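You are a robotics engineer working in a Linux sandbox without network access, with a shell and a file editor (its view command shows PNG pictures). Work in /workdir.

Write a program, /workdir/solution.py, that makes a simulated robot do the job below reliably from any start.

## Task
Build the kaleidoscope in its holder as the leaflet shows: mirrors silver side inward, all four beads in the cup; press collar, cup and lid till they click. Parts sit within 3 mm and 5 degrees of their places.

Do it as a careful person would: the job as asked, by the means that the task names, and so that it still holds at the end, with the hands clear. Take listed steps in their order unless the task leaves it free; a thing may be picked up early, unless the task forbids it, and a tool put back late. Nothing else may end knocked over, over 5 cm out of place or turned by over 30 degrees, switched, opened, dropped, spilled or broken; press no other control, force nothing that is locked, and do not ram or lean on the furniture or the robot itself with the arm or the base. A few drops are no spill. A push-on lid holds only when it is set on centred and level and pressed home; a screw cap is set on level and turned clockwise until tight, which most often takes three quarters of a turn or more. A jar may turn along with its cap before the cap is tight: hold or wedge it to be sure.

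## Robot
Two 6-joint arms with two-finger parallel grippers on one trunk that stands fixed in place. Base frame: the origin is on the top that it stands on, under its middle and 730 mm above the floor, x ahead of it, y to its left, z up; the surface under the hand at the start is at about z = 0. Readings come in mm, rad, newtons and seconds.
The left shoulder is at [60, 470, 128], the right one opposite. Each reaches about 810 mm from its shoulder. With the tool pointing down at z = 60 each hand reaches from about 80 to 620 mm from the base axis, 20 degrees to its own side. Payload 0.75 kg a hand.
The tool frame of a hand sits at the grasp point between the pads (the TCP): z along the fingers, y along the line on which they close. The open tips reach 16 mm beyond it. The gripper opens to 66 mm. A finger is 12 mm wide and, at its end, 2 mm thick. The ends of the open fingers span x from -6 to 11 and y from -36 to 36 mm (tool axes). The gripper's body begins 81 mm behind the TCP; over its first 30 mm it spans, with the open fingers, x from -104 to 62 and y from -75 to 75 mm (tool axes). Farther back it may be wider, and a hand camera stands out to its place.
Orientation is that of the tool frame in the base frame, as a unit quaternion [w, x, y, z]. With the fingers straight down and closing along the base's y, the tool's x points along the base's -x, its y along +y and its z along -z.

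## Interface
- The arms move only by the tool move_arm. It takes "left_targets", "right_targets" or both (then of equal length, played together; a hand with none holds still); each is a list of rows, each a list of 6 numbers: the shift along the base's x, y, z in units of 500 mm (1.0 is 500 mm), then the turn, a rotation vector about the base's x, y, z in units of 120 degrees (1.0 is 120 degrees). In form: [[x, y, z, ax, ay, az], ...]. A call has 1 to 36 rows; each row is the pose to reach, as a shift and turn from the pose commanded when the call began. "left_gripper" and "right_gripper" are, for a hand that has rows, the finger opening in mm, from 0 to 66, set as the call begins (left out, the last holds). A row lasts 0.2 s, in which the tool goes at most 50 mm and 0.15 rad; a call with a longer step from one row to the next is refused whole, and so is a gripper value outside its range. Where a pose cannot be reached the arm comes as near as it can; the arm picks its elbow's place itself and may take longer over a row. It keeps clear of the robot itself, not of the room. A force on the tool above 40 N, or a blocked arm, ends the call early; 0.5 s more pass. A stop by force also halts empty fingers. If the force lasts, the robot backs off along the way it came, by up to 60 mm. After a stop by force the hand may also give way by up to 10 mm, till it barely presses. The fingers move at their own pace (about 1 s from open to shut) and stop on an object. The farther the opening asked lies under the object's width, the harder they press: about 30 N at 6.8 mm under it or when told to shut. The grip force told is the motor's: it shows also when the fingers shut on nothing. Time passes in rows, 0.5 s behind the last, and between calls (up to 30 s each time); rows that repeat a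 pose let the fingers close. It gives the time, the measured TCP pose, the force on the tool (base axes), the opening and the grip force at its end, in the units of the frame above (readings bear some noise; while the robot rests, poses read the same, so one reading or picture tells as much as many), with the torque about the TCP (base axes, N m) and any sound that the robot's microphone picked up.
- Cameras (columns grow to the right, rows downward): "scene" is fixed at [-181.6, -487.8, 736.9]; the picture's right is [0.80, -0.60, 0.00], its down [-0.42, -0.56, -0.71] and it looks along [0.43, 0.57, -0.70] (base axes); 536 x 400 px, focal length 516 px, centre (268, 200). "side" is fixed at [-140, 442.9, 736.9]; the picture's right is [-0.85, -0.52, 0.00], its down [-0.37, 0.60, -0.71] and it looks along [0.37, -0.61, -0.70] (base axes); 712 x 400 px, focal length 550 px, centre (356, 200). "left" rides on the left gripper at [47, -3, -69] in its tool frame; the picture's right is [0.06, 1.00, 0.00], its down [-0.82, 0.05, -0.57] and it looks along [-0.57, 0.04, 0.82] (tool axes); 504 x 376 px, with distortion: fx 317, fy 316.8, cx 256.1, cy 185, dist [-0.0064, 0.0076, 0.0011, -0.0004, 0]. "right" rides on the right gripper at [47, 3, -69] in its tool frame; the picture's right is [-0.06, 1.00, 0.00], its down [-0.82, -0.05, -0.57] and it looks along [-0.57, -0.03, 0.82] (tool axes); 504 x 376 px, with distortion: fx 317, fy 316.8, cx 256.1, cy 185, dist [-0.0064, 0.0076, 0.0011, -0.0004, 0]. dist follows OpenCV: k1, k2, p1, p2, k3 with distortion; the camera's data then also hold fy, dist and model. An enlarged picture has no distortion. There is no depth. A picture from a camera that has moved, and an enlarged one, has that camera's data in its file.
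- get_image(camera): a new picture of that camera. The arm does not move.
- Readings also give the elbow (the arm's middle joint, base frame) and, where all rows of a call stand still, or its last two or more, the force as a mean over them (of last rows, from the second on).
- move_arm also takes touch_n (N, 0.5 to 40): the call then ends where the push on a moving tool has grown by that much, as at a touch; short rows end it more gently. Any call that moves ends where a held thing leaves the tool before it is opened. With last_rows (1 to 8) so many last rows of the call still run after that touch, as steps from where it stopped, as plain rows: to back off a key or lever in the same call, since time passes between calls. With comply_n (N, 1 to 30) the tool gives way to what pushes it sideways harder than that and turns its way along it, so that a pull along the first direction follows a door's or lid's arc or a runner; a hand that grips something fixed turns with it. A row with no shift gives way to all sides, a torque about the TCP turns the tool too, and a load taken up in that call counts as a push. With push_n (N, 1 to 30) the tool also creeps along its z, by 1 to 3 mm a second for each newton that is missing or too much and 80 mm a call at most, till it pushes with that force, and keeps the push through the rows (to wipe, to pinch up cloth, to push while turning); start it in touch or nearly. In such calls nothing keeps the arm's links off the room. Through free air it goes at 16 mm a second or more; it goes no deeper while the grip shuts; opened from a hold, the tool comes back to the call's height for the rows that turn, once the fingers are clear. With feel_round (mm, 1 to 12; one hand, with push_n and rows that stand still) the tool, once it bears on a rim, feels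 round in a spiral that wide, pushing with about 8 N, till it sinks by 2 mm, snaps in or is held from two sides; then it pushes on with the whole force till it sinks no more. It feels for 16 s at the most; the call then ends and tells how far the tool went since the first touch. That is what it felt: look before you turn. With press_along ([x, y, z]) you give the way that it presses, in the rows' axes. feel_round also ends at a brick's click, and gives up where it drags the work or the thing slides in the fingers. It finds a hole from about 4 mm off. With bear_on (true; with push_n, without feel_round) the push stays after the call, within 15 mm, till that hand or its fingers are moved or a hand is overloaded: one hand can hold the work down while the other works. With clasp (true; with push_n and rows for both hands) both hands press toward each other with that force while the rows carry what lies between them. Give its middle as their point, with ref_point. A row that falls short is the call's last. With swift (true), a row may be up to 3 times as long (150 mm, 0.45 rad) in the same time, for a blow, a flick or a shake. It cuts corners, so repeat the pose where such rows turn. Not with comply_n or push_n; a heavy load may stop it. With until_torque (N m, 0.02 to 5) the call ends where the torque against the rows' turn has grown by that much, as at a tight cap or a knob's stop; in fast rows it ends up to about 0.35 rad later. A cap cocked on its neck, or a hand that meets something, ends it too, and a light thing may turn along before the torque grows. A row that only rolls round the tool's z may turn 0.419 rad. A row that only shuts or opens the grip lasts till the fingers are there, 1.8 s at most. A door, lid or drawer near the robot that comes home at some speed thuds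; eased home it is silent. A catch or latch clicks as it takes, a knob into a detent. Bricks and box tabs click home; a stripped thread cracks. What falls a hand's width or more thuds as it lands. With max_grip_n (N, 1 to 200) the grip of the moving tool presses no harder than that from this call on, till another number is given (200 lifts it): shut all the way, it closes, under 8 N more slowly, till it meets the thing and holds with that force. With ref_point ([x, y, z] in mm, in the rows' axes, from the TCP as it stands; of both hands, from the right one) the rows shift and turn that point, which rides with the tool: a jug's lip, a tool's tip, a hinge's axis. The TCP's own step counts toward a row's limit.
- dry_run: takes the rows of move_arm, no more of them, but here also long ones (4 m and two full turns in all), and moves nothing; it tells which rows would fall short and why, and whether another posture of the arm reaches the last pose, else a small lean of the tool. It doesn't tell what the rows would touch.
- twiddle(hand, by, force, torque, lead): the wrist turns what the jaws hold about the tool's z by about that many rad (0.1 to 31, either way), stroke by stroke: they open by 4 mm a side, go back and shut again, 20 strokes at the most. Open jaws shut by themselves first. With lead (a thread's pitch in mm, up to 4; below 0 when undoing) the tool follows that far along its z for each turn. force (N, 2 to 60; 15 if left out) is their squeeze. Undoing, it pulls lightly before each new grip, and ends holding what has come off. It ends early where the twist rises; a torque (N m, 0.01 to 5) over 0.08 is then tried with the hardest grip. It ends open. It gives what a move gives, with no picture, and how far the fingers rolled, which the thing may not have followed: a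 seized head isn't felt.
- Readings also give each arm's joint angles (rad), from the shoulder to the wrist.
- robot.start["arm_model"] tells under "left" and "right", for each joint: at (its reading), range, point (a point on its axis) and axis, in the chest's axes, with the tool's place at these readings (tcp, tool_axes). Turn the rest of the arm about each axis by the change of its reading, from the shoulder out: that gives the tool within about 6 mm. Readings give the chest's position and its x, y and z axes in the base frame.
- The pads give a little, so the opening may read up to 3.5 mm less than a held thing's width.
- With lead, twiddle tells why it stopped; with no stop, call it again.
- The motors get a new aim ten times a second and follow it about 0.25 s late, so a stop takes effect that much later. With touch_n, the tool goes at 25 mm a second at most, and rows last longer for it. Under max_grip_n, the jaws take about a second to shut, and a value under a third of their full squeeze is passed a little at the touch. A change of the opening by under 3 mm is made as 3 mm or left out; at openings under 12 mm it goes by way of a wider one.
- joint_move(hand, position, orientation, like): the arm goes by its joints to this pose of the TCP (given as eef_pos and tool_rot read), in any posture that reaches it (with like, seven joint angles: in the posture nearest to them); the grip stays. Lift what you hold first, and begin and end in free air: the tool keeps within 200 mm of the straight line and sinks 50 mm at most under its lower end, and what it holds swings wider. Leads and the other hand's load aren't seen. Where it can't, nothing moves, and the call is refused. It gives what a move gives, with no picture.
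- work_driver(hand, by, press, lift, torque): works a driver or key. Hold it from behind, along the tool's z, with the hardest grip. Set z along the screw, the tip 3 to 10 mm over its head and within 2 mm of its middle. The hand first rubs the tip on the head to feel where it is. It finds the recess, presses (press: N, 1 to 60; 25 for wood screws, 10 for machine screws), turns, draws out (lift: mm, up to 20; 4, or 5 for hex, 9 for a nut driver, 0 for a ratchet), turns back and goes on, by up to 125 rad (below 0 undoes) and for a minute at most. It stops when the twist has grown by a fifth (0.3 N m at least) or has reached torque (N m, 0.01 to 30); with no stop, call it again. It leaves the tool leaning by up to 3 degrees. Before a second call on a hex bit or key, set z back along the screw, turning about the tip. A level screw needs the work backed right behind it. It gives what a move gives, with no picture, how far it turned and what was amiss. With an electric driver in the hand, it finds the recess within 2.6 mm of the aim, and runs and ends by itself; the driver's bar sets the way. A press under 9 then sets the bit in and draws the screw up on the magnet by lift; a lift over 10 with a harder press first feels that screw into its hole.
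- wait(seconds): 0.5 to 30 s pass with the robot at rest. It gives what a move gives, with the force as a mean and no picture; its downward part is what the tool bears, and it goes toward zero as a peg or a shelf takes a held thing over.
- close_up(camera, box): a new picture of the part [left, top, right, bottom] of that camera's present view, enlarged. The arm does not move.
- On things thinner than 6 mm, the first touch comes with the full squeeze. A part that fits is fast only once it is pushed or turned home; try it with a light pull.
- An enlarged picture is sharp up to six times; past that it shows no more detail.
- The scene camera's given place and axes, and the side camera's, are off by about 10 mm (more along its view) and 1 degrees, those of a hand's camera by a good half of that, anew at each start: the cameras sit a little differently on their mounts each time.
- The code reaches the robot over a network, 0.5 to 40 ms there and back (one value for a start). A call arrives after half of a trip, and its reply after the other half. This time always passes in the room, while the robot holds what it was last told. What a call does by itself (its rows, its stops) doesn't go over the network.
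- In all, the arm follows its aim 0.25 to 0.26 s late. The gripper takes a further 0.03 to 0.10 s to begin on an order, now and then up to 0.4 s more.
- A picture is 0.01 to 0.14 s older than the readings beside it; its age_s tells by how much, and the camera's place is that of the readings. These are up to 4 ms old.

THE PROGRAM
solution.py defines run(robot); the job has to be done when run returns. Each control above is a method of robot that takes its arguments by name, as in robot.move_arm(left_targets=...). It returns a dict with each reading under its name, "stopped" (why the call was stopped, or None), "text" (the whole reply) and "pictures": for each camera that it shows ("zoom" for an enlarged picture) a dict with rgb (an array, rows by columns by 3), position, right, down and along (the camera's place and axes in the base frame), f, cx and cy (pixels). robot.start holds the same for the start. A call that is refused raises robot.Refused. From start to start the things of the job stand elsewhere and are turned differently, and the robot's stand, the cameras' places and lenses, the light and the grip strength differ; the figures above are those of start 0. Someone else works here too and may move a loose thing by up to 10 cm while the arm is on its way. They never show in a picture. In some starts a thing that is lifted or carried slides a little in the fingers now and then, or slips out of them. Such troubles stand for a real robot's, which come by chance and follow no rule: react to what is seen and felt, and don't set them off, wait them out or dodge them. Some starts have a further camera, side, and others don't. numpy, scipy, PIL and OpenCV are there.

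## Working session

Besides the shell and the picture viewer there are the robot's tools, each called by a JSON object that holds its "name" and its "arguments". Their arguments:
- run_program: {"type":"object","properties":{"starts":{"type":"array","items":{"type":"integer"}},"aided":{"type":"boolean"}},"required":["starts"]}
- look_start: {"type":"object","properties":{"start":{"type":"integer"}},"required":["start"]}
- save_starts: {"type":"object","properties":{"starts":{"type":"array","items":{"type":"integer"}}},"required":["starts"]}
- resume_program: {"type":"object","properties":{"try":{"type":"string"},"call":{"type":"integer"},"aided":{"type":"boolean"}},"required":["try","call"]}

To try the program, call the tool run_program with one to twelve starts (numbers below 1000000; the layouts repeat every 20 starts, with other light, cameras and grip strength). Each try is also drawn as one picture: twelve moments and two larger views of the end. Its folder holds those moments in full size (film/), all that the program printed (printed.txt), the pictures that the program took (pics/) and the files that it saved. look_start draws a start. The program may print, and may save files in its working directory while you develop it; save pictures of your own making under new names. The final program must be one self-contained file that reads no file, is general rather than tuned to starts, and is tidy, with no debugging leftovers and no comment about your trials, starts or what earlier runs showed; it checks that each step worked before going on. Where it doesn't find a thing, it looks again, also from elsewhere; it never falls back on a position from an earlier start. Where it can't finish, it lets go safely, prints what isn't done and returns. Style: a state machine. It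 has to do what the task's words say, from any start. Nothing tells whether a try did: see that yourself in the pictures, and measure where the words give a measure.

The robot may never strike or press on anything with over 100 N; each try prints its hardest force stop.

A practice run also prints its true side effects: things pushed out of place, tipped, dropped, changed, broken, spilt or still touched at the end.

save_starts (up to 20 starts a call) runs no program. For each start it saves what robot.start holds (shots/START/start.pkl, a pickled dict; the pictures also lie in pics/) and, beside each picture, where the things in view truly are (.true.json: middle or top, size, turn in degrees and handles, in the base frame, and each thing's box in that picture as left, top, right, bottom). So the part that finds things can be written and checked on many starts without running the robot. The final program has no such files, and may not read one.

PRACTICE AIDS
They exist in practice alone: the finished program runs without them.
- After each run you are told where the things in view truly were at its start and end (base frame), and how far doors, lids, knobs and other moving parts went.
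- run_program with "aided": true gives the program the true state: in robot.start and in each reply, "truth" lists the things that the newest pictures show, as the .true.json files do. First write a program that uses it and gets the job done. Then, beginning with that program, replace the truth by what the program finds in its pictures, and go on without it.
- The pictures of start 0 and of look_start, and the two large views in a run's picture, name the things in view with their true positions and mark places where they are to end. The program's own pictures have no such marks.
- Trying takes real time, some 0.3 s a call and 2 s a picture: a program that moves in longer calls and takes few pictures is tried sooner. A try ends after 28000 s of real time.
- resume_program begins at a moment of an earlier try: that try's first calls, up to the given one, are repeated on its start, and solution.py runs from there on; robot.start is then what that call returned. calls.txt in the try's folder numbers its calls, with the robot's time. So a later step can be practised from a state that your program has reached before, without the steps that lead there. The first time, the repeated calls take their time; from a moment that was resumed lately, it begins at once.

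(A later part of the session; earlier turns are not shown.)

```bash
cd /workdir; cat src/c_kit.py src/d_arm.py
```

```text
# ---------------------------------------------------------------- the kit
# Kit axes: the origin is on the table under the holder, z is up and the mirror stands lie toward +y.

BOARD_LOW, BOARD_HIGH = np.array([-120.0, -230.0, 0.0]), np.array([80.0, 230.0, 12.0])
MAT_LOW, MAT_HIGH = np.array([-112.5, -222.7, 12.0]), np.array([72.6, -46.4, 12.15])
BOARD_TOP = BOARD_HIGH[2]
HOLDER_RADIUS, HOLDER_TOP = 36.25, 38.0
TUBE_RADIUS, TUBE_BORE, TUBE_TOP = 25.15, 22.55, 103.9
STANDS = [np.array([30.0, y, BOARD_TOP]) for y in (75, 135, 195)]
STAND_LOW, STAND_HIGH = np.array([-8.5, -20.3, 0.0]), np.array([8.5, 20.3, 20.4])
LEAFLET_FOOT, LEAFLET_LEAN = 135.0, 0.55
AREA_LOW, AREA_HIGH = np.array([-230.0, -380.0]), np.array([170.0, 380.0])


def rectangle_sides(low, high):
    corners = np.array([[low[0], low[1], 0], [high[0], low[1], 0], [high[0], high[1], 0], [low[0], high[1], 0]])
    return zip(corners, np.roll(corners, -1, 0), (-Y, X, Y, -X))


def kit_edges(eye, capped=False):
    """Board, mat, stands, holder and tube; a capped tube does not show its rim."""
    parts = []
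    for a, b, out in rectangle_sides(BOARD_LOW, BOARD_HIGH):
        near = (eye - a) @ out > 0
        parts.append(line(a + BOARD_TOP * Z, b + BOARD_TOP * Z, out, -BRIGHTER if near else BLUER - 0.3 * Z, 5))
        if near:
            parts.append(line(a, b, out, BLUER, 8))
    for a, b, out in rectangle_sides(MAT_LOW, MAT_HIGH):
        parts.append(line(a + Z * MAT_HIGH[2], b + Z * MAT_HIGH[2], out, (BRIGHTER - BLUER) / 3, 4))
    for stand in STANDS:
        outline = box_outline(stand + STAND_LOW, stand + STAND_HIGH, eye, BRIGHTER)
        parts.append(pick(outline, outline.point[:, 2] < BOARD_TOP + STAND_HIGH[2] - 0.1))
    flat = join(parts)
    hidden = behind_cylinder(flat.point, eye, (0, 0), HOLDER_RADIUS + 2, 0, HOLDER_TOP + 2)
    for stand in STANDS:
        hidden |= behind_box(flat.point, eye, stand + STAND_LOW + 0.2, stand + STAND_HIGH - 0.2)
    low = join([pick(flat, ~hidden), cylinder_outline(HOLDER_RADIUS, BOARD_TOP, HOLDER_TOP, eye, BRIGHTER)])
    low = pick(low, ~behind_cylinder(low.point, eye, (0, 0), TUBE_RADIUS + 2, 0, TUBE_TOP + 2))
    tube = cylinder_outline(TUBE_RADIUS, HOLDER_TOP + 4, TUBE_TOP, eye, -BLUER)
    edges = join([low, pick(tube, tube.tag != 1), ring(TUBE_BORE, TUBE_TOP, BLUER)])
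    if capped:
        edges = pick(edges, ~behind_cylinder(edges.point, eye, (0, 0), 30, 86, 150))
    return edges


def search_kit(view):
    """The kit's pose in the view's outer axes, by a search over the reachable part of the table."""
    maps = slope_maps(view, max(2.0, 5.0 * view.f / np.linalg.norm(view.pose[:3, 3] - 200 * X)))
    places = np.stack(np.meshgrid(np.arange(90, 420, 8.0), np.arange(-240, 241, 8.0), [0.0]), -1).reshape(-1, 3)
    eye, found = view.pose[:3, 3] - 200 * X, []
    for yaw in np.arange(-180, 180, 3) * DEG:
        turn = rot(Z * yaw)
        edges = kit_edges(eye @ turn)
        edges = pick(edges, np.arange(len(edges.tag)) % 6 == 0)
        points = places[:, None] + edges.point @ turn.T
        pixels = view.project(points)
        middle = len(places) // 2
        along = unit(view.project(points[middle] + edges.along @ turn.T) - pixels[middle])
        across = view.project(points[middle] + edges.across @ turn.T) - pixels[middle]
        normals = along[:, ::-1] * (1, -1)
        normals *= np.sign(np.sum(normals * across, 1))[:, None]
        change = sum(np.einsum("tnc,nc->tn", sample(m, pixels), edges.colour * normals[:, [k]]) for k, m in enumerate(maps))
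        scores = np.sum(change.clip(-0.05, 0.3) * view.sees(pixels), 1)
        found.append((scores.max(), pose(places[scores.argmax()], turn)))
    found.sort(key=lambda item: -item[0])
    fits = [fit_pose(kit_edges, [view], guess, weights((30, 30, 12), (1.5 * DEG, 1.5 * DEG, 5 * DEG)), (12, 6, 3))
            for _, guess in found[:5]]
    return max(fits, key=lambda fit: fit.found)


# ---------------------------------------------------------------- the hand
# Tip axes: the tool's axes, with the origin midway between the ends of the fingers.

TIP = pose((3.1, 0, 16))
FINGER_OUTER = np.array([4.92, 1.8, 0.14]), np.array([0.2, 0.444, -1])
FINGER_INNER = np.array([-4.92, -0.09, -0.1]), np.array([-0.363, 0.102, -1])


def finger_corners(opening, side, outer, inner):
    """A finger's outline: back along its outer edge, the two corners of its end, back along its inner edge."""
    corners = [FINGER_OUTER[0] + outer * FINGER_OUTER[1], FINGER_OUTER[0], FINGER_OUTER[0] * (1, 0, 1),
               FINGER_INNER[0], FINGER_INNER[0] + inner * FINGER_INNER[1]]
    return (np.array(corners) + Y * opening / 2) * (1, side, 1)


def finger_edges(opening):
    parts = []
    for side in (-1, 1):
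        a, b, c, d, e = finger_corners(opening, side, 36, 50)
        parts += [line(a, b + 0.04 * (a - b), X, BRIGHTER, 1.0),
                  line(c + 0.1 * (d - c), d + 0.1 * (c - d), -side * Y, BRIGHTER, 0.4),
                  line(d + 0.06 * (e - d), e, -side * Y, BRIGHTER, 1.3)]
    return join(parts)


def fit_mount(views, opening, nominal):
    """The camera's true pose in tip axes, from the fingers, which stay dark in all views."""
    view = copy.copy(views[0])
    view.rgb, view.pose, view.free = np.max([v.rgb for v in views], 0), nominal, np.ones_like(view.free)
    edges = finger_edges(opening)
    shown, _, normals = edges_in_view(lambda eye: edges, np.eye(4), view)
    across, deep = np.arange(-15, 15.1, 0.75), np.arange(-24, 24.1, 1.5)
    shifts = np.stack(np.meshgrid(across, across, deep), -1).reshape(-1, 3) @ nominal[:3, :3].T
    maps, scores = [m.mean(2) for m in slope_maps(view, 2.0)], []
    for some in np.array_split(shifts, 8):
        spots = view.project(some[:, None] + shown.point[::3])
        scores.append(sum(sample(m, spots) * normals[::3, k] for k, m in enumerate(maps)).clip(-0.1, 0.5).sum(1))
    guess = pose(shifts[np.concatenate(scores).argmax()])
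    fit = fit_pose(lambda eye: edges, [view], guess, weights(20, 0.5 * DEG), (6, 3, 2), anchor=np.eye(4))
    return inv(fit.pose) @ nominal, fit


# ---------------------------------------------------------------- one arm

JOINTS = [0, 1, 3, 4, 5, 6]
FRICTION_BAND = np.array([2.0, 10.5, 6.5, 2.8, 4.0, 3.5]) * 1e-3
SAG_PER_LEVER = np.array([0, -35, -28, 0, 0, 0]) * 1e-6
ELBOW_LIMIT = 535.0
PRESS_FORCES = (9, 14, 18, 22, 26, 30)


class Stopped(Exception):
    """A move ended early, or could not be made."""


class Chain:
    """The arm as its motors read it, in the base frame."""

    def __init__(self, start, hand):
        model = start["arm_model"][hand]
        chest = pose(start["chest position"], np.array(start["chest axes"]).T)
        self.home = np.array(model["at"])[JOINTS]
        self.limits = np.array(model["range"])[JOINTS]
        self.points = carry(chest, np.array(model["point"])[JOINTS])
        self.axes = unit(np.array(model["axis"])[JOINTS] @ chest[:3, :3].T)
        self.tool = chest @ pose(model["tcp"], Rotation.from_matrix(np.array(model["tool_axes"]).T).as_matrix())

    def forward(self, joints, end=np.eye(4)):
        """The pose of a frame fixed to the tool, and its slope with the joints."""
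        link, axes, points = np.eye(4), np.empty((6, 3)), np.empty((6, 3))
        for j, (axis, point) in enumerate(zip(self.axes, self.points)):
            axes[j], points[j] = link[:3, :3] @ axis, link[:3, :3] @ point + link[:3, 3]
            turn = rot(axis * (joints[j] - self.home[j]))
            link = link @ pose(point - turn @ point, turn)
        place = link @ self.tool @ end
        return place, np.r_[np.cross(axes, place[:3, 3] - points).T, axes.T]

    def elbow(self, joints):
        point = self.points[2]
        for j in (1, 0):
            point = self.points[j] + rot(self.axes[j] * (joints[j] - self.home[j])) @ (point - self.points[j])
        return point


def solve_joints(forward, target, joints):
    """Newton's method; None where the target is out of reach."""
    scale = np.array([1, 1, 1, 200, 200, 200.0])
    for _ in range(40):
        place, slope = forward(joints)
        miss, slope = gap(target, place) * scale, slope * scale[:, None]
        if np.abs(miss).max() < 0.02:
            return joints
        step = np.linalg.solve(slope.T @ slope + 4 * np.eye(6), slope.T @ miss)
        joints = joints + step * min(1, 0.5 / np.abs(step).max())
    return None


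class TrueArm:
    """Where the fingertips truly are in kit axes, learnt from pictures.

    The terms are the stand's pose, the tip's pose on the wrist, and each joint's offset, sag and
    gain. What they leave over is taken as a smooth function of the joints.
    """

    SPREAD = np.r_[[20] * 3, np.array([1, 1, 4]) * DEG, [1.5] * 3, [0.4 * DEG] * 3,
                   [2.5 * DEG] * 6, [0.7 * DEG] * 6, [0.4 * DEG] * 6]
    REST = np.r_[[0.4] * 3, [0.12 * DEG] * 3] ** 2
    NOISE = np.r_[[0.12] * 3, [0.04 * DEG] * 3] ** 2
    REST_RANGE = np.array([0.25, 0.25, 0.4, 0.3, 0.4, 1.0])

    def __init__(self, chain, stand):
        self.chain, self.stand = chain, stand
        self.terms = np.zeros(30)
        self.seen, self.rest = [], np.zeros((0, 6))

    def base(self):
        return nudged(self.stand, self.terms[:6])

    def by_terms(self, joints):
        """The tip's pose, and its slopes with the joints and with the terms."""
        _, _, offset, sag, gain = self.terms.reshape(5, 6)
        lever, travel = self.chain.forward(joints)[1][2] / 300, joints - self.chain.home
        base = self.base()
        place, slope = self.chain.forward(joints + offset + sag * lever + gain * travel, nudged(TIP, self.terms[6:12]))
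        place, slope = base @ place, np.kron(np.eye(2), base[:3, :3]) @ slope
        by_stand = np.eye(6)
        by_stand[:3, 3:] = np.cross(np.eye(3), place[:3, 3] - base[:3, 3]).T
        return place, slope, np.c_[by_stand, np.kron(np.eye(2), place[:3, :3]), slope, slope * lever, slope * travel]

    def elbow(self, joints):
        return carry(self.base(), self.chain.elbow(joints + self.terms[12:18]))

    def likeness(self, joints):
        known = np.array([seen[0] for seen in self.seen]).reshape(-1, 6)
        return np.exp(-0.5 * np.sum(((known - joints) / self.REST_RANGE) ** 2, 1))

    def forward(self, joints):
        place, slope, _ = self.by_terms(joints)
        return nudged(place, self.likeness(joints) @ self.rest), slope

    def learn(self, joints, place, info):
        spread = np.linalg.inv(info + weights(30, 0.1)) + np.diag(self.NOISE)
        self.seen = self.seen[:8] + self.seen[8:][-50:] + [(joints, place, spread)]
        together = np.kron([self.likeness(seen[0]) for seen in self.seen], np.diag(self.REST))
        for k, seen in enumerate(self.seen):
            together[6 * k:6 * k + 6, 6 * k:6 * k + 6] += seen[2]
        trust = np.linalg.inv(together)
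        for _ in range(3 if len(self.seen) < 6 else 1):
            guesses = [self.by_terms(seen[0]) for seen in self.seen]
            miss = np.concatenate([gap(seen[1], guess[0]) for seen, guess in zip(self.seen, guesses)])
            slope = np.concatenate([guess[2] for guess in guesses])
            step = np.linalg.solve(slope.T @ trust @ slope + np.diag(self.SPREAD ** -2.0),
                                   slope.T @ trust @ miss - self.terms / self.SPREAD ** 2)
            self.terms = self.terms + step
        self.rest = (trust @ (miss - slope @ step)).reshape(-1, 6) * self.REST


class Arm:
    """Moves one hand to true poses of its fingertips, against the friction of the joints."""

    def __init__(self, robot, hand):
        self.robot, self.hand = robot, hand
        self.chain = Chain(robot.start, hand)
        self.true = TrueArm(self.chain, np.eye(4))
        self.clicked = False
        self.read(robot.start)
        self.command = self.chain.forward(self.joints)[0]
        self.lag = np.zeros(6)
        self.mount = inv(self.command @ TIP) @ View(robot.start["pictures"][hand]).pose

    def read(self, reply):
        self.reply = reply
        joints = np.array(reply[self.hand + "_joint angles"])[JOINTS]
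        place, slope = self.chain.forward(joints)
        miss = reply[self.hand + "_eef_pos"] - place[:3, 3]
        self.joints = joints + np.linalg.solve(slope[:3].T @ slope[:3] + 300.0 ** 2 * np.eye(6), slope[:3].T @ miss)
        self.opening = reply[self.hand + "_gripper_width"]
        self.clicked |= any(sound in str(reply.get("heard")) for sound in ("snap", "click"))

    def tip(self):
        return self.true.forward(self.joints)[0]

    def posture_for(self, target):
        """Joints that put the tip there, with the elbow up and the wrist not flipped, or None."""
        local = inv(self.true.base()) @ target
        wrist = local[:3, 3] - 216 * local[:3, 2] - self.chain.points[0]
        out = self.chain.points[4] - self.chain.points[0]
        seed = np.array([0, 0.4, 1.2, 0, 1.55, 0])
        seed[0] = self.chain.home[0] + self.chain.axes[0][2] * np.angle(complex(*wrist[:2]) / complex(*out[:2]))
        place, slope = self.chain.forward(seed)
        seed[5] = np.clip(Rotation.from_matrix(place[:3, :3].T @ local[:3, :3]).as_euler("ZYX")[0]
                          * np.sign(slope[3:, 5] @ place[:3, 2]), -3, 3)
        joints = solve_joints(self.true.forward, target, seed)
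        if joints is None:
            return None
        joints[5] = (joints[5] + np.pi) % (2 * np.pi) - np.pi
        inside = np.all(joints > self.chain.limits[:, 0] + 0.08) and np.all(joints < self.chain.limits[:, 1] - 0.08)
        bent = joints[2] > 0.5 and joints[4] > 0.25
        return joints if inside and bent and self.true.elbow(joints)[1] < ELBOW_LIMIT else None

    def send(self, places, hold=1, **options):
        """Plays commanded poses of the TCP, split into calls."""
        dense, last = [], self.command
        for place in places:
            step = gap(place, last)
            count = int(max(np.linalg.norm(step[:3]) / 45, np.linalg.norm(step[3:]) / 0.14)) + 1
            dense += [nudged(last, step * k / count) for k in range(1, count + 1)]
            last = place
        dense += [last] * hold
        while dense:
            steps = [gap(place, self.command) for place in dense[:36]]
            count = next((k for k, step in enumerate(steps) if np.linalg.norm(step[3:]) > 2), len(steps))
            rows = [(step / np.repeat([500, 120 * DEG], 3)).tolist() for step in steps[:count]]
            reply = self.robot.move_arm(**{self.hand + "_targets": rows}, **options)
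            self.command, dense = dense[count - 1], dense[count:]
            self.read(reply)
            if reply["stopped"]:
                self.command = self.chain.forward(self.joints)[0]
                raise Stopped(reply["stopped"])

    def anchor(self):
        """Gives the present command anew as a whole pose, so that later rows start from a known one."""
        turn = Rotation.from_matrix(self.command[:3, :3]).as_quat()
        self.read(self.robot.joint_move(hand=self.hand, position=self.command[:3, 3].tolist(),
                                        orientation=np.roll(turn, 1).tolist(), like=self.reply[self.hand + "_joint angles"]))

    def rest_offset(self, joints):
        """How far from their command the joints would rest without friction."""
        return self.lag + SAG_PER_LEVER * self.chain.forward(joints)[1][2]

    def commanded_joints(self):
        joints = solve_joints(self.chain.forward, self.command, self.joints)
        return self.joints - self.rest_offset(self.joints) if joints is None else joints

    def follow(self, postures):
        """Goes through the postures, leading each joint by its friction."""
        places, last = [], self.joints
        lead, way, run = self.commanded_joints() + self.rest_offset(last) - last, np.zeros(6), np.zeros(6)
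        for joints in postures:
            step = joints - last
            run = np.where(run * step < 0, 0, run) + step
            way = np.where(np.abs(run) > 0.3 * FRICTION_BAND, np.sign(run), way)
            lead = np.where(way != 0, way * FRICTION_BAND, lead.clip(-FRICTION_BAND, FRICTION_BAND))
            places.append(self.chain.forward(joints - self.rest_offset(joints) + lead)[0])
            last = joints
        self.send(places)
        self.lag += 0.35 * (self.joints - last).clip(-0.006, 0.006)

    def line_to(self, target, step=12.0):
        start = self.tip()
        whole = gap(target, start)
        count = int(max(np.linalg.norm(whole[:3]) / step, np.linalg.norm(whole[3:]) / 0.1)) + 1
        postures = [self.joints]
        for k in range(1, count + 1):
            postures.append(solve_joints(self.true.forward, nudged(start, whole * k / count), postures[-1]))
            if postures[-1] is None:
                raise Stopped("out of reach")
        self.follow(postures[1:])

    def rise(self, height, step=12.0):
        self.line_to(shifted(self.tip(), height * Z), step)

    def sweep_to(self, goal):
        """Takes the tip straight to its place in that posture, while the joints turn evenly."""
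        start, end = self.tip()[:3, 3], self.true.forward(goal)[0][:3, 3]
        count = int(max(np.linalg.norm(end - start) / 30, np.abs(goal - self.joints).max() / 0.13)) + 1
        postures = []
        for share in np.arange(1, count + 1) / count:
            joints = self.joints + share * (goal - self.joints)
            place = pose(start + share * (end - start), self.true.forward(joints)[0][:3, :3])
            straight = solve_joints(self.true.forward, place, joints)
            postures.append(joints if straight is None or straight[2] < 0.5 else straight)
        self.follow(postures)

    def settle(self, target, point, way, tolerance, rounds=12):
        """Brings a point of the hand in line with its place in the target, by the waist and the wrist alone."""
        across = np.eye(3) - np.outer(way, way)
        for _ in range(rounds):
            place, slope = self.true.forward(self.joints)
            miss = across @ (carry(target, point) - carry(place, point))
            if np.linalg.norm(miss) < tolerance:
                return
            slope = across @ (slope[:3] + np.cross(slope[3:].T, place[:3, :3] @ point).T)
            step = np.zeros(6)
            step[[0, 4]] = np.linalg.lstsq(slope[:, [0, 4]], miss, rcond=None)[0]
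            self.follow([self.joints + 0.8 * step.clip(-0.03, 0.03)])

    def grip(self, opening):
        self.send([self.command], hold=5, **{self.hand + "_gripper": float(opening)})

    def press_down(self, lowest):
        """Presses ever harder till something clicks or the tip sinks to that height, then eases off."""
        down = self.chain.forward(self.joints)[0][:3, :3] @ self.tip()[:3, :3].T @ -Z
        height = self.tip()[2, 3]
        for force in PRESS_FORCES:
            if self.clicked or self.tip()[2, 3] < lowest:
                break
            self.send([self.command], hold=7, push_n=force, press_along=down.tolist())
        self.send([self.command], hold=7, push_n=1, press_along=down.tolist())
        self.command = shifted(self.command, down * (height - self.tip()[2, 3]))

    def picture(self, middle=None, size=None):
        """A view from the hand's camera; with a middle and a size in mm, a close-up of that spot."""
        camera = self.tip() @ self.mount
        if middle is None:
            view = View(self.robot.get_image(camera=self.hand)["pictures"][self.hand])
        else:
            whole = View(self.robot.start["pictures"][self.hand])
            whole.pose = camera
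            shape = np.array([whole.width, whole.height], float)
            half = shape * np.clip(size * whole.f / carry(inv(camera), middle)[2] / whole.height, 1 / 6, 1) / 2
            centre = np.clip(whole.project(middle), half, shape - half)
            box = np.r_[centre - half, centre + half].round().tolist()
            view = View(self.robot.close_up(camera=self.hand, box=box)["pictures"]["zoom"])
        view.joints, view.opening = self.joints, self.opening
        self.place_view(view)
        return view

    def place_view(self, view, margin=0.7):
        """Gives a view of this hand its pose in kit axes, and masks the fingers in it."""
        view.pose, view.free = self.mount, np.ones_like(view.free)
        for side in (-1, 1):
            corners = finger_corners(view.opening, side, 36, 62)
            corners += margin * np.array([[1, 0, 1], [1, 0, 1], [1, -side, 1], [0, -side, 0], [0, -side, 0]])
            outline = view.project(np.r_[corners, [corners[-1] + 150 * side * Y, corners[0] + 150 * side * Y]])
            cv2.fillPoly(view.free, [outline.round().astype(np.int32)], 0)
        view.pose = self.true.forward(view.joints)[0] @ self.mount

    def learn_from(self, view, capped=False):
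        """Fits the kit in a view of this hand, and so corrects the view's pose and the arm's model."""
        def model(eye):
            return kit_edges(eye, capped)

        def attempt(camera, prior, reaches):
            view.pose = camera
            fit = fit_pose(model, [view], np.eye(4), prior, reaches)
            return fit, inv(fit.pose) @ camera

        expected, trained = view.pose, len(self.true.seen) >= 3
        tries = [attempt(expected, weights(3, 0.7 * DEG), (7, 3))] if trained else []
        if not trained or tries[0][0].share < 0.55:
            view.pose = expected
            aims = aim_candidates(model, np.eye(4), view, (3 if self.true.seen else 10) * DEG, 5 * DEG)
            tries += [attempt(aim, weights(30, 5 * DEG), (14, 7, 3)) for aim in aims]
        fit, camera = max(tries, key=lambda item: item[0].found, default=(None, None))
        view.pose = expected
        if fit is None or fit.found < 60 or fit.share < 0.5:
            return None
        tip = camera @ inv(self.mount)
        self.true.learn(view.joints, tip, moved_weights(fit.info, tip[:3, 3]) / 0.6 ** 2)
        view.pose = self.true.forward(view.joints)[0] @ self.mount
        return fit
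```

```bash
cd /workdir; cat src/e_parts.py src/f_plan.py
```

```text
# ---------------------------------------------------------------- the parts
# A part's axes: the origin is in the middle of its foot and z is up; a mirror's silver side faces -x.

Kind = namedtuple("Kind", "name radius height edges contrast rings")
MIRROR_LOW, MIRROR_HIGH = np.array([-1.2, -15.1, 0.0]), np.array([1.2, 15.1, 102.0])


def seen_through(edges, eye, radius, z):
    """The samples that a round opening at height z does not hide."""
    share = (z - edges.point[:, 2]) / (eye[2] - edges.point[:, 2])
    passing = edges.point + share[:, None] * (eye - edges.point)
    return pick(edges, (share <= 0) | (np.hypot(passing[:, 0], passing[:, 1]) < radius))


def can_edges(radius, low, high, eye, colour=ANY):
    top = ring(radius, high)
    return join([cylinder_outline(radius, low, high, eye, colour), pick(top, faces_eye(top, eye))])


def collar_edges(eye):
    inner = join([ring(26.8, 36), ring(21.5, 26), ring(21.5, 10)])
    return join([can_edges(28.65, 0, 36, eye, BLUER), seen_through(seen_through(inner, eye, 26.9, 36), eye, 21.4, 25.9)])


def cup_edges(eye):
    return join([can_edges(25.1, 0.8, 29, eye), ring(22.05, 30), ring(22.05, 3.9)])


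def lid_edges(eye):
    return join([can_edges(28.65, 0, 11, eye), ring(25.5, 9)])


def mirror_edges(eye):
    corner = MIRROR_HIGH * (1, np.sign(eye[1]), 1)
    return join([box_outline(MIRROR_LOW, MIRROR_HIGH, eye, -BLUER, 3, blank=-X, least=10),
                 line(corner * (-1, 1, 1), corner, Z, step=0.3)])


COLLAR = Kind("collar", 28.65, 36.0, collar_edges, 4.0, [(28.0, 36), (21.5, 26)])
CUP = Kind("cup", 25.1, 30.0, cup_edges, 2.0, [(23.6, 29.5), (22.5, 3)])
LID = Kind("lid", 28.65, 12.0, lid_edges, 2.0, [(28.4, 10)])
MIRROR = Kind("mirror", 15.1, 102.0, mirror_edges, 4.0, [])
BEAD = Kind("bead", 8.2, 15.0, None, 0.0, [])

# Least and greatest log ratios of red to green, then of blue to green.
BEAD_COLOURS = {"red": (0.72, 9, -0.75, 0.2), "green": (-9, -0.2, -9, -0.55),
                "orange": (0.56, 1.2, -9, -0.78), "purple": (0.3, 9, 0.25, 9)}


def off_board(spots):
    """How far outside the board's rim spots lie (below zero on the board), and which way is out."""
    middle, half = (BOARD_HIGH + BOARD_LOW)[:2] / 2, (BOARD_HIGH - BOARD_LOW)[:2] / 2
    local = spots[..., :2] - middle
    beyond = np.abs(local) - half
    outside = beyond.max(-1, keepdims=True) > 0
    way = unit(np.where(outside, beyond.clip(0), beyond == beyond.max(-1, keepdims=True)) * np.sign(local))
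    return np.where(outside[..., 0], np.linalg.norm(beyond.clip(0), axis=-1), beyond.max(-1)), way


def resting(radius, spots):
    """Feet and axes of a round part at these spots: on the board, on the table, or leaning between them."""
    out, way = off_board(spots)
    slant = np.maximum(radius + out, BOARD_TOP + 5)
    for _ in range(3):
        slant = np.maximum(radius + out / np.sqrt(1 - (BOARD_TOP / slant) ** 2), BOARD_TOP + 5)
    sine = BOARD_TOP / slant
    upright = np.broadcast_to(Z, (len(out), 3))
    cases = [(out < 2, BOARD_TOP + 0 * out, upright), (out > radius - 2, 0 * out, upright),
             ((out > -5) & (slant < 2 * radius), radius * sine, np.c_[way * sine[:, None], np.sqrt(1 - sine ** 2)])]
    return (np.concatenate([np.c_[spots[:, :2], z][fits] for fits, z, _ in cases]),
            np.concatenate([axes[fits] for fits, _, axes in cases]))


def grid(low, high, step):
    return np.stack(np.meshgrid(np.arange(low[0], high[0], step), np.arange(low[1], high[1], step)), -1).reshape(-1, 2)


def edge_grain(view, blur):
    """The way that edges run around each pixel, weak or strong, as the cosine and sine of twice its angle."""
    right, down = slope_maps(view, 0.9)
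    scale = 1 / (np.sum(right ** 2 + down ** 2, 2) + 0.015 ** 2)
    grain = np.dstack([np.sum(right ** 2 - down ** 2, 2) * scale, 2 * np.sum(right * down, 2) * scale])
    return cv2.GaussianBlur(grain, (0, 0), blur)


def ring_scores(kind, views, feet, axes, count=18):
    """How well the views show the part's rings, all the way round, at each of these places."""
    first = unit(np.cross(axes, X))
    angles = np.arange(count)[:, None] * 2 * np.pi / count
    out = np.cos(angles) * first[:, None] + np.sin(angles) * np.cross(axes, first)[:, None]
    total, seen = np.zeros((2, len(feet), len(kind.rings), count))
    for view in views:
        near = np.linalg.norm(view.project(feet) - (view.cx, view.cy), axis=1) < 0.7 * view.width
        if not near.any():
            continue
        grain = edge_grain(view, 1.3 * max(1.0, view.f / np.median(np.linalg.norm(feet[near] - view.pose[:3, 3], axis=1))))
        for k, (radius, z) in enumerate(kind.rings):
            pixels = view.project((feet + z * axes)[near, None] + radius * out[near])
            u, v = np.moveaxis(unit(np.roll(pixels, 1, 1) - np.roll(pixels, -1, 1)), -1, 0)
            found, shown = sample(grain, pixels), view.sees(pixels)
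            total[near, k] += (found[..., 0] * (v * v - u * u) - found[..., 1] * 2 * u * v) * shown
            seen[near, k] += shown
    scores = np.sort((total / (seen + 0.5)).reshape(len(feet), -1), 1)
    return scores[:, scores.shape[1] // 9:scores.shape[1] * 2 // 3].mean(1)


def best_apart(spots, scores, apart, count):
    """Indices of the best spots that lie at least that far apart."""
    scores, out = scores.copy(), []
    while len(out) < count and scores.max(initial=0) > 0:
        out.append(scores.argmax())
        scores[np.linalg.norm(spots[:, :2] - spots[out[-1], :2], axis=1) < apart] = 0
    return out


def hooked(kind, middle):
    """Feet and axes of a part that leans over a corner of the board, with its middle near this spot."""
    corner = np.where(middle[:2] > (BOARD_LOW + BOARD_HIGH)[:2] / 2, BOARD_HIGH[:2], BOARD_LOW[:2])
    if np.linalg.norm(middle[:2] - corner) > kind.radius + 6:
        return np.zeros((2, 0, 3))
    turns = np.arctan2(*np.sign(corner)[::-1]) + np.arange(-60, 61, 12) * DEG
    axes = np.array([np.sin(lean) * way + np.cos(lean) * Z for lean in np.arange(12, 29, 4) * DEG for way in heading(turns)])
    spots = grid(middle[:2] - 4.5, middle[:2] + 4.6, 1.5)
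    feet = [np.c_[spots - axis[:2] * kind.height / 2, np.full(len(spots), kind.radius * np.hypot(*axis[:2]))] for axis in axes]
    return np.concatenate(feet), np.repeat(axes, len(spots), 0)


def fit_round(kind, views, middle):
    """The pose of a collar, cup or lid that rests near this spot, and how well it fits; no pose where it is not."""
    reach = 3.0 * max(1.0, views[-1].f / views[-1].pose[2, 3])
    feet, axes = resting(kind.radius, grid(middle[:2] - 12, middle[:2] + 12.1, 1.0))
    level = axes[:, 2] == 1
    best = (None, 0.0)
    for feet, axes, lean in ((feet[level], axes[level], 0.2), (feet[~level], axes[~level], 1.5), (*hooked(kind, middle), 2.5)):
        scores = ring_scores(kind, views, feet, axes) if len(feet) else np.zeros(0)
        for k in best_apart(feet, scores, 2.5, 3):
            fit = fit_pose(kind.edges, views, pose(feet[k], swing(Z, axes[k])), weights((3, 3, lean / 2), lean * DEG),
                           (reach, 2), kind.contrast)
            worth = fit.share - 0.01 * lean
            if fit.found >= 70 and worth > max(best[1], 0.48):
                best = (fit.pose, worth)
    return best


def find_round(kind, views, taken):
    """The pose of a collar, cup or lid anywhere on the table, or None; taken lists where other things are."""
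    feet, axes = resting(kind.radius, grid(AREA_LOW, AREA_HIGH, 3.0))
    scores = ring_scores(kind, views, feet, axes)
    middles = feet + axes * kind.height / 2
    for middle, radius in taken:
        scores[np.linalg.norm(middles[:, :2] - middle[:2], axis=1) < radius + kind.radius - 8] = 0
    fits = [fit_round(kind, views, middles[k]) for k in best_apart(middles, scores, 10, 3)]
    return max(fits, key=lambda fit: fit[1], default=[None])[0]


def colour_blobs(view, colour):
    """Rays to the middles of the patches of a bead's colour, and their radii as angles."""
    logs = np.log(cv2.GaussianBlur(view.rgb, (0, 0), 1.0) + 4)
    red, blue, limits = logs[..., 0] - logs[..., 1], logs[..., 2] - logs[..., 1], BEAD_COLOURS[colour]
    mask = (red > limits[0]) & (red < limits[1]) & (blue > limits[2]) & (blue < limits[3]) & (logs.max(2) > 3.3)
    mask = cv2.morphologyEx(mask.astype(np.uint8), cv2.MORPH_CLOSE, np.ones((3, 3), np.uint8))
    hulls = [cv2.moments(cv2.convexHull(c)) for c in cv2.findContours(mask, cv2.RETR_EXTERNAL, cv2.CHAIN_APPROX_SIMPLE)[0]]
    blobs = np.array([(m["m10"] / m["m00"], m["m01"] / m["m00"], m["m00"]) for m in hulls if m["m00"] > 20]).reshape(-1, 3)
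    rays = view.rays(blobs[:, :2])
    return rays, (np.sqrt(blobs[:, 2] / np.pi) + 0.7) / view.f * (rays @ view.pose[:3, 2]) ** 1.5


def find_bead(colour, views, levels, allowed):
    """The pose of the bead that the views agree on, with its foot at one of the levels, or None."""
    sightings = []
    for view in views:
        for ray, size in zip(*colour_blobs(view, colour)):
            for level in levels:
                distance = (level + BEAD.height / 2 - view.pose[2, 3]) / min(ray[2], -1e-3)
                foot, ratio = view.pose[:3, 3] + distance * ray - Z * BEAD.height / 2, size * distance / BEAD.radius
                if 0.6 < ratio < 1.4 and allowed(foot):
                    sightings.append((foot, np.exp(-0.5 * ((ratio - 1) / 0.2) ** 2)))
    best, best_score = None, 0.25
    for foot, _ in sightings:
        near = [(spot, worth) for spot, worth in sightings if np.linalg.norm(spot - foot) < 5]
        shown = sum(view.sees(view.project(foot + Z * BEAD.height / 2), 8) for view in views)
        score = sum(worth for _, worth in near) / (max(shown, len(near)) + 1.2)
        if score > best_score:
            best, best_score = pose(np.average([s for s, _ in near], 0, [w ** 3 for _, w in near])), score
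    return best


def on_table(foot):
    """Whether a bead's foot at this height agrees with what lies under it."""
    out = off_board(foot)[0]
    inside = np.all(foot[:2] > AREA_LOW) and np.all(foot[:2] < AREA_HIGH)
    return inside and (out < 2 if foot[2] > BOARD_TOP / 2 else out > BEAD.radius - 4)


def fit_mirror(views, place, level):
    """The pose of a mirror that stands at about this place and shows above the level, or None."""
    def model(eye):
        edges = mirror_edges(eye)
        return pick(edges, edges.point[:, 2] + place[2, 3] > level + 2)

    prior = weights((0.5, 0.7, 0.3), np.array([0.5, 1, 2]) * DEG)
    fit = fit_pose(model, views, place, prior, (10, 4), MIRROR.contrast)
    return fit.pose if fit.found > 15 and fit.share > 0.4 else None


def fit_held(kind, view, held):
    """The pose in tip axes of a part between the fingers, or None; the view is in tip axes too."""
    def attempt(guess, shift, turn, reaches):
        prior = moved_weights(weights((shift, 1, shift), np.array([1.5, turn, 1.5]) * DEG), held[:3, 3])
        return fit_pose(kind.edges, [view], guess, prior, reaches, kind.contrast, held)

    best = attempt(held, 0.8, 2, (8, 3))
    slid = max((attempt(pose((aside, 0, deeper), rot(Y * turn * DEG)) @ held, 4, 8, (14, 6, 3))
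                for aside in (-5, 0, 5) for deeper in (-3, 2, 7) for turn in range(-14, 15, 7)), key=lambda fit: fit.found)
    best = slid if slid.found > 1.04 * best.found + 1 else best
    return best.pose if best.found > 40 and best.share > 0.45 else None


def fit_edge_on(view, held):
    """The pose in tip axes of a mirror held by its faces, or None.

    The camera sees it as a thin stripe. The stripe's sides give the mirror's plane, and three marks
    along it give its place in that plane: the foot, the near top corner and the far top corner.
    """
    def in_line(place):
        stiff = np.diag([1e3, 1, 1e3, (1.5 * DEG) ** -2, 1e7, (1.5 * DEG) ** -2])
        return fit_pose(mirror_edges, [view], place, moved_weights(stiff, held[:3, 3]), (6, 3), MIRROR.contrast)

    def bearings(points):
        return np.arctan2(np.abs(points[..., 0] - eye[0]), eye[1] - points[..., 1])

    held = in_line(held).pose
    eye = carry(inv(held), view.pose[:3, 3])[1:]
    side = np.sign(eye[0])
    marks = np.array([[side, 0], [side, 1], [-side, 1]]) * MIRROR_HIGH[1:]
    angles = np.arange(0.02, 1.3, 0.5 / view.f)
    ranges = np.interp(angles, bearings(marks), np.linalg.norm(marks - eye, axis=1))
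    path = np.c_[0 * angles, eye + ranges[:, None] * np.c_[-side * np.sin(angles), -np.cos(angles)]]
    pixels = view.project(carry(held, path + np.linspace(-0.6, 0.6, 5)[:, None, None] * X))
    colour = log_colour(sample(view.rgb, pixels).mean(0))
    step = gaussian_filter1d(colour, 1.6, 0, order=1) * 5
    sharp = np.linalg.norm(step - (np.roll(step, 6, 0) + np.roll(step, -6, 0)) / 2, axis=1)
    sharp = np.minimum(sharp, np.linalg.norm(step, axis=1)) * view.sees(pixels[2], 1)
    sharp *= np.clip(sharp / (maximum_filter1d(sharp, 7) + 1e-6), 0, 1) ** 4
    blue, dark = colour @ BLUER, colour.max(1) < np.log(50)
    foot, corner, _ = np.searchsorted(angles, bearings(marks))
    face = np.median(blue[foot + 25:corner - 25])
    alike = np.clip((blue - face) / 0.1 + 1.5, -1, 1)
    inside = np.where(dark, 1, alike)
    scores = [np.sqrt(sharp.clip(0, 0.5)) + 0.05 * np.cumsum(alike[corner - 25::-1])[::-1].take(np.arange(len(blue)), mode="clip"),
              np.sqrt(sharp.clip(0, 0.5)),
              np.sqrt(sharp.clip(0, 0.8)) * (np.roll(inside, 5) > 0) * ((np.roll(blue, -5) < face + 0.15) | np.roll(dark, -5))]
    pinch = inv(held)[1:3, 3]
    slides = np.stack(np.meshgrid(np.arange(-8, 8.1, 0.2), np.arange(-14, 6.1, 0.4), np.arange(-12, 12.1, 0.15) * DEG), -1).reshape(-1, 3)
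    turned = (marks - pinch) @ (1, 1j) * np.exp(1j * slides[:, 2:])
    spots = bearings(np.stack([turned.real, turned.imag], -1) + pinch + slides[:, None, :2])
    worth = sum(np.interp(spots[:, k], angles, score) for k, score in enumerate(scores))
    best = slides[np.argmax(worth - 0.12 * np.log1p(np.sum((slides / (1.0, 1.5, DEG)) ** 2, 1)))]
    fit = in_line(held @ pose((0, *(pinch + best[:2])), rot(X * best[2])) @ pose((0, *-pinch)))
    view.debug = angles, colour, scores
    return fit.pose if face > -0.05 and fit.share > 0.4 else None


def hide(view, kind, place):
    """Masks a part in a view."""
    if kind is MIRROR:
        points = box_points(MIRROR_LOW - 1, MIRROR_HIGH + 1, 200)
    else:
        points = np.r_[ring(kind.radius + 1.5, -1).point, ring(kind.radius + 1.5, kind.height + 1).point]
    cv2.fillPoly(view.free, [cv2.convexHull(view.project(carry(place, points)).round().astype(np.int32))], 0)


# ---------------------------------------------------------------- choosing a grasp

DOWN = np.diag([-1.0, 1.0, -1.0])
Grasp = namedtuple("Grasp", "arm pick put opening")


class Part:
    """A thing to build in: where it lies now, if that is known, and where it is to sit."""

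    def __init__(self, name, kind, seat, place=None):
        self.name, self.kind, self.seat, self.place = name, kind, seat, place
        self.built, self.tries = False, 0

    def middle(self):
        return carry(self.place, Z * self.kind.height / 2)


def box_points(low, high, step):
    spans = [np.linspace(a, b, int((b - a) / step) + 2) for a, b in zip(low, high)]
    return np.unique(np.stack(np.meshgrid(*spans), -1).reshape(-1, 3), axis=0)


# The rail, the two cameras and the wrist, in tip axes.
BODY_POINTS = np.concatenate([box_points((-32, -76, -127), (32, 76, -97), 12), box_points((-108, -26, -140), (-32, 26, -97), 13),
                              box_points((28, -24, -127), (62, 24, -80), 12), box_points((-45, -45, -230), (45, 45, -150), 30)])


def finger_points(opening):
    corners = np.array([finger_corners(opening, side, back, back)[[0, 4]]
                        for side in (-1, 1) for back in (0, 5, 10, 17, 25, 35, 47, 60, 75, 90)])
    front, rear = corners[:, 0], corners[:, 1]
    rear = np.c_[np.maximum(rear[:, 0], -30), rear[:, 1:]]
    return np.concatenate([front, rear, np.c_[front[:, 0], rear[:, 1:]], np.c_[rear[:, 0], front[:, 1:]],
                           np.c_[(front[:, 0] + rear[:, 0]) / 2, front[:, 1:]]])


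def from_prism(aside, above):
    """The distance from an upright prism, given the distances beside and above it; below zero inside."""
    return np.hypot(aside.clip(0), above.clip(0)) + np.maximum(aside, above).clip(None, 0)


def from_post(points, place, radius, top):
    local = carry(inv(place), points)
    return from_prism(np.hypot(local[:, 0], local[:, 1]) - radius, local[:, 2] - top)


def from_block(points, place, half):
    beyond = np.abs(carry(inv(place), points)) - half
    return from_prism(from_prism(beyond[:, 0], beyond[:, 1]), beyond[:, 2])


def from_floor(points):
    return np.minimum(points[:, 2], from_prism(off_board(points)[0], points[:, 2] - BOARD_TOP))


def clearance(tip, opening, parts, trunk):
    """How near the hand comes to the kit, the table, the leaflet, the trunk and these parts."""
    fingers, body = carry(tip, finger_points(opening)), carry(tip, BODY_POINTS)
    points = np.r_[fingers, body]
    gaps = [from_post(points, np.eye(4), TUBE_RADIUS, TUBE_TOP), from_post(points, np.eye(4), HOLDER_RADIUS, HOLDER_TOP),
            from_post(points, trunk, 50, 60), from_post(points, trunk, 25, 400), from_floor(body) - 5,
            (LEAFLET_FOOT + LEAFLET_LEAN * points[:, 2] - points[:, 0]) * 0.87 + 8]
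    gaps += [from_block(points, pose(stand), STAND_HIGH) for stand in STANDS]
    for part in parts:
        if part.kind is MIRROR:
            gaps.append(from_block(points, part.place, MIRROR_HIGH + 4 * X))
        elif part.place is not None:
            gaps.append(from_post(points, part.place, part.kind.radius, part.kind.height))
    return min(distances.min() for distances in gaps)


# For each kind: the height of the fingertips over its foot, and the opening before the grasp.
GRIPS = {"mirror": (92.0, 16.0), "collar": (17.0, 66.0), "cup": (15.0, 62.0), "lid": (2.5, 66.0), "bead": (3.0, 26.0)}


def holds(kind):
    """Poses of the fingertips in a part's axes, each with its pitch about the line on which they close."""
    height = GRIPS[kind.name][0]
    if kind is MIRROR:
        return [(pose(height * Z, rot(Z * side * np.pi / 2) @ DOWN), 0.0) for side in (-1, 1)]
    return [(pose((height + 4) * Z, rot(Z * yaw) @ rot(Y * pitch) @ DOWN) @ pose((4 - 4 * abs(np.sin(pitch))) * Z), pitch)
            for yaw in np.arange(0, 360, 10) * DEG for pitch in np.arange(-36, 37, 6) * DEG]


def put_choices(arm, part, hold, height):
    """Poses of the fingertips that set the part on its seat and that the arm reaches, the easiest first."""
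    turns = [0.0] if part.kind is MIRROR else np.arange(0, 360, 30) * DEG
    choices = []
    for turn in turns:
        put = part.seat @ pose(rotation=rot(Z * turn)) @ hold
        joints = arm.posture_for(pose((*put[:2, 3], height), put[:3, :3]))
        if joints is not None and arm.posture_for(put) is not None:
            choices.append((abs(joints[5]) + 3 * abs(joints[3]) - 2 * min(joints[2], 1.1), put))
    return [put for _, put in sorted(choices, key=lambda choice: choice[0])]


def choose_grasp(part, others, arms, height, reaching=None):
    """The grasp with most room and least lean that an arm can make and carry to the seat at that height."""
    opening, trunk = GRIPS[part.kind.name][1], arms[0].true.base()
    ranked = []
    for hold, pitch in holds(part.kind):
        pick = part.place @ hold
        lean = angle_between(pick[:3, 2], -Z)
        if lean < 40 * DEG:
            room = min(clearance(shifted(pick, part.place[:3, 2] * rise), opening, others, trunk) for rise in (0, 35))
            worth = min(room, 7) + 0.15 * min(room, 16) - 2 * lean - 5 * abs(pitch)
            for arm in arms:
                reach = np.linalg.norm(carry(arm.true.base(), arm.chain.points[0]) - pick[:3, 3])
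                stay = 0 if reaching is None else 3 * (arm is not reaching.arm) + np.linalg.norm(gap(pick, reaching.pick)[3:])
                ranked.append((worth - 0.01 * reach - stay, room, arm, hold, pick))
    for _, room, arm, hold, pick in sorted(ranked, key=lambda item: -item[0]):
        over = pick[:3, 3] + part.place[:3, 2] * 70
        postures = (arm.posture_for(pose(spot, pick[:3, :3])) for spot in (pick[:3, 3], (*over[:2], height)))
        if room > -2 and all(joints is not None and abs(joints[5]) < 2.75 for joints in postures):
            puts = put_choices(arm, part, hold, height)
            if puts:
                return Grasp(arm, pick, puts[0], opening)
    return None
```

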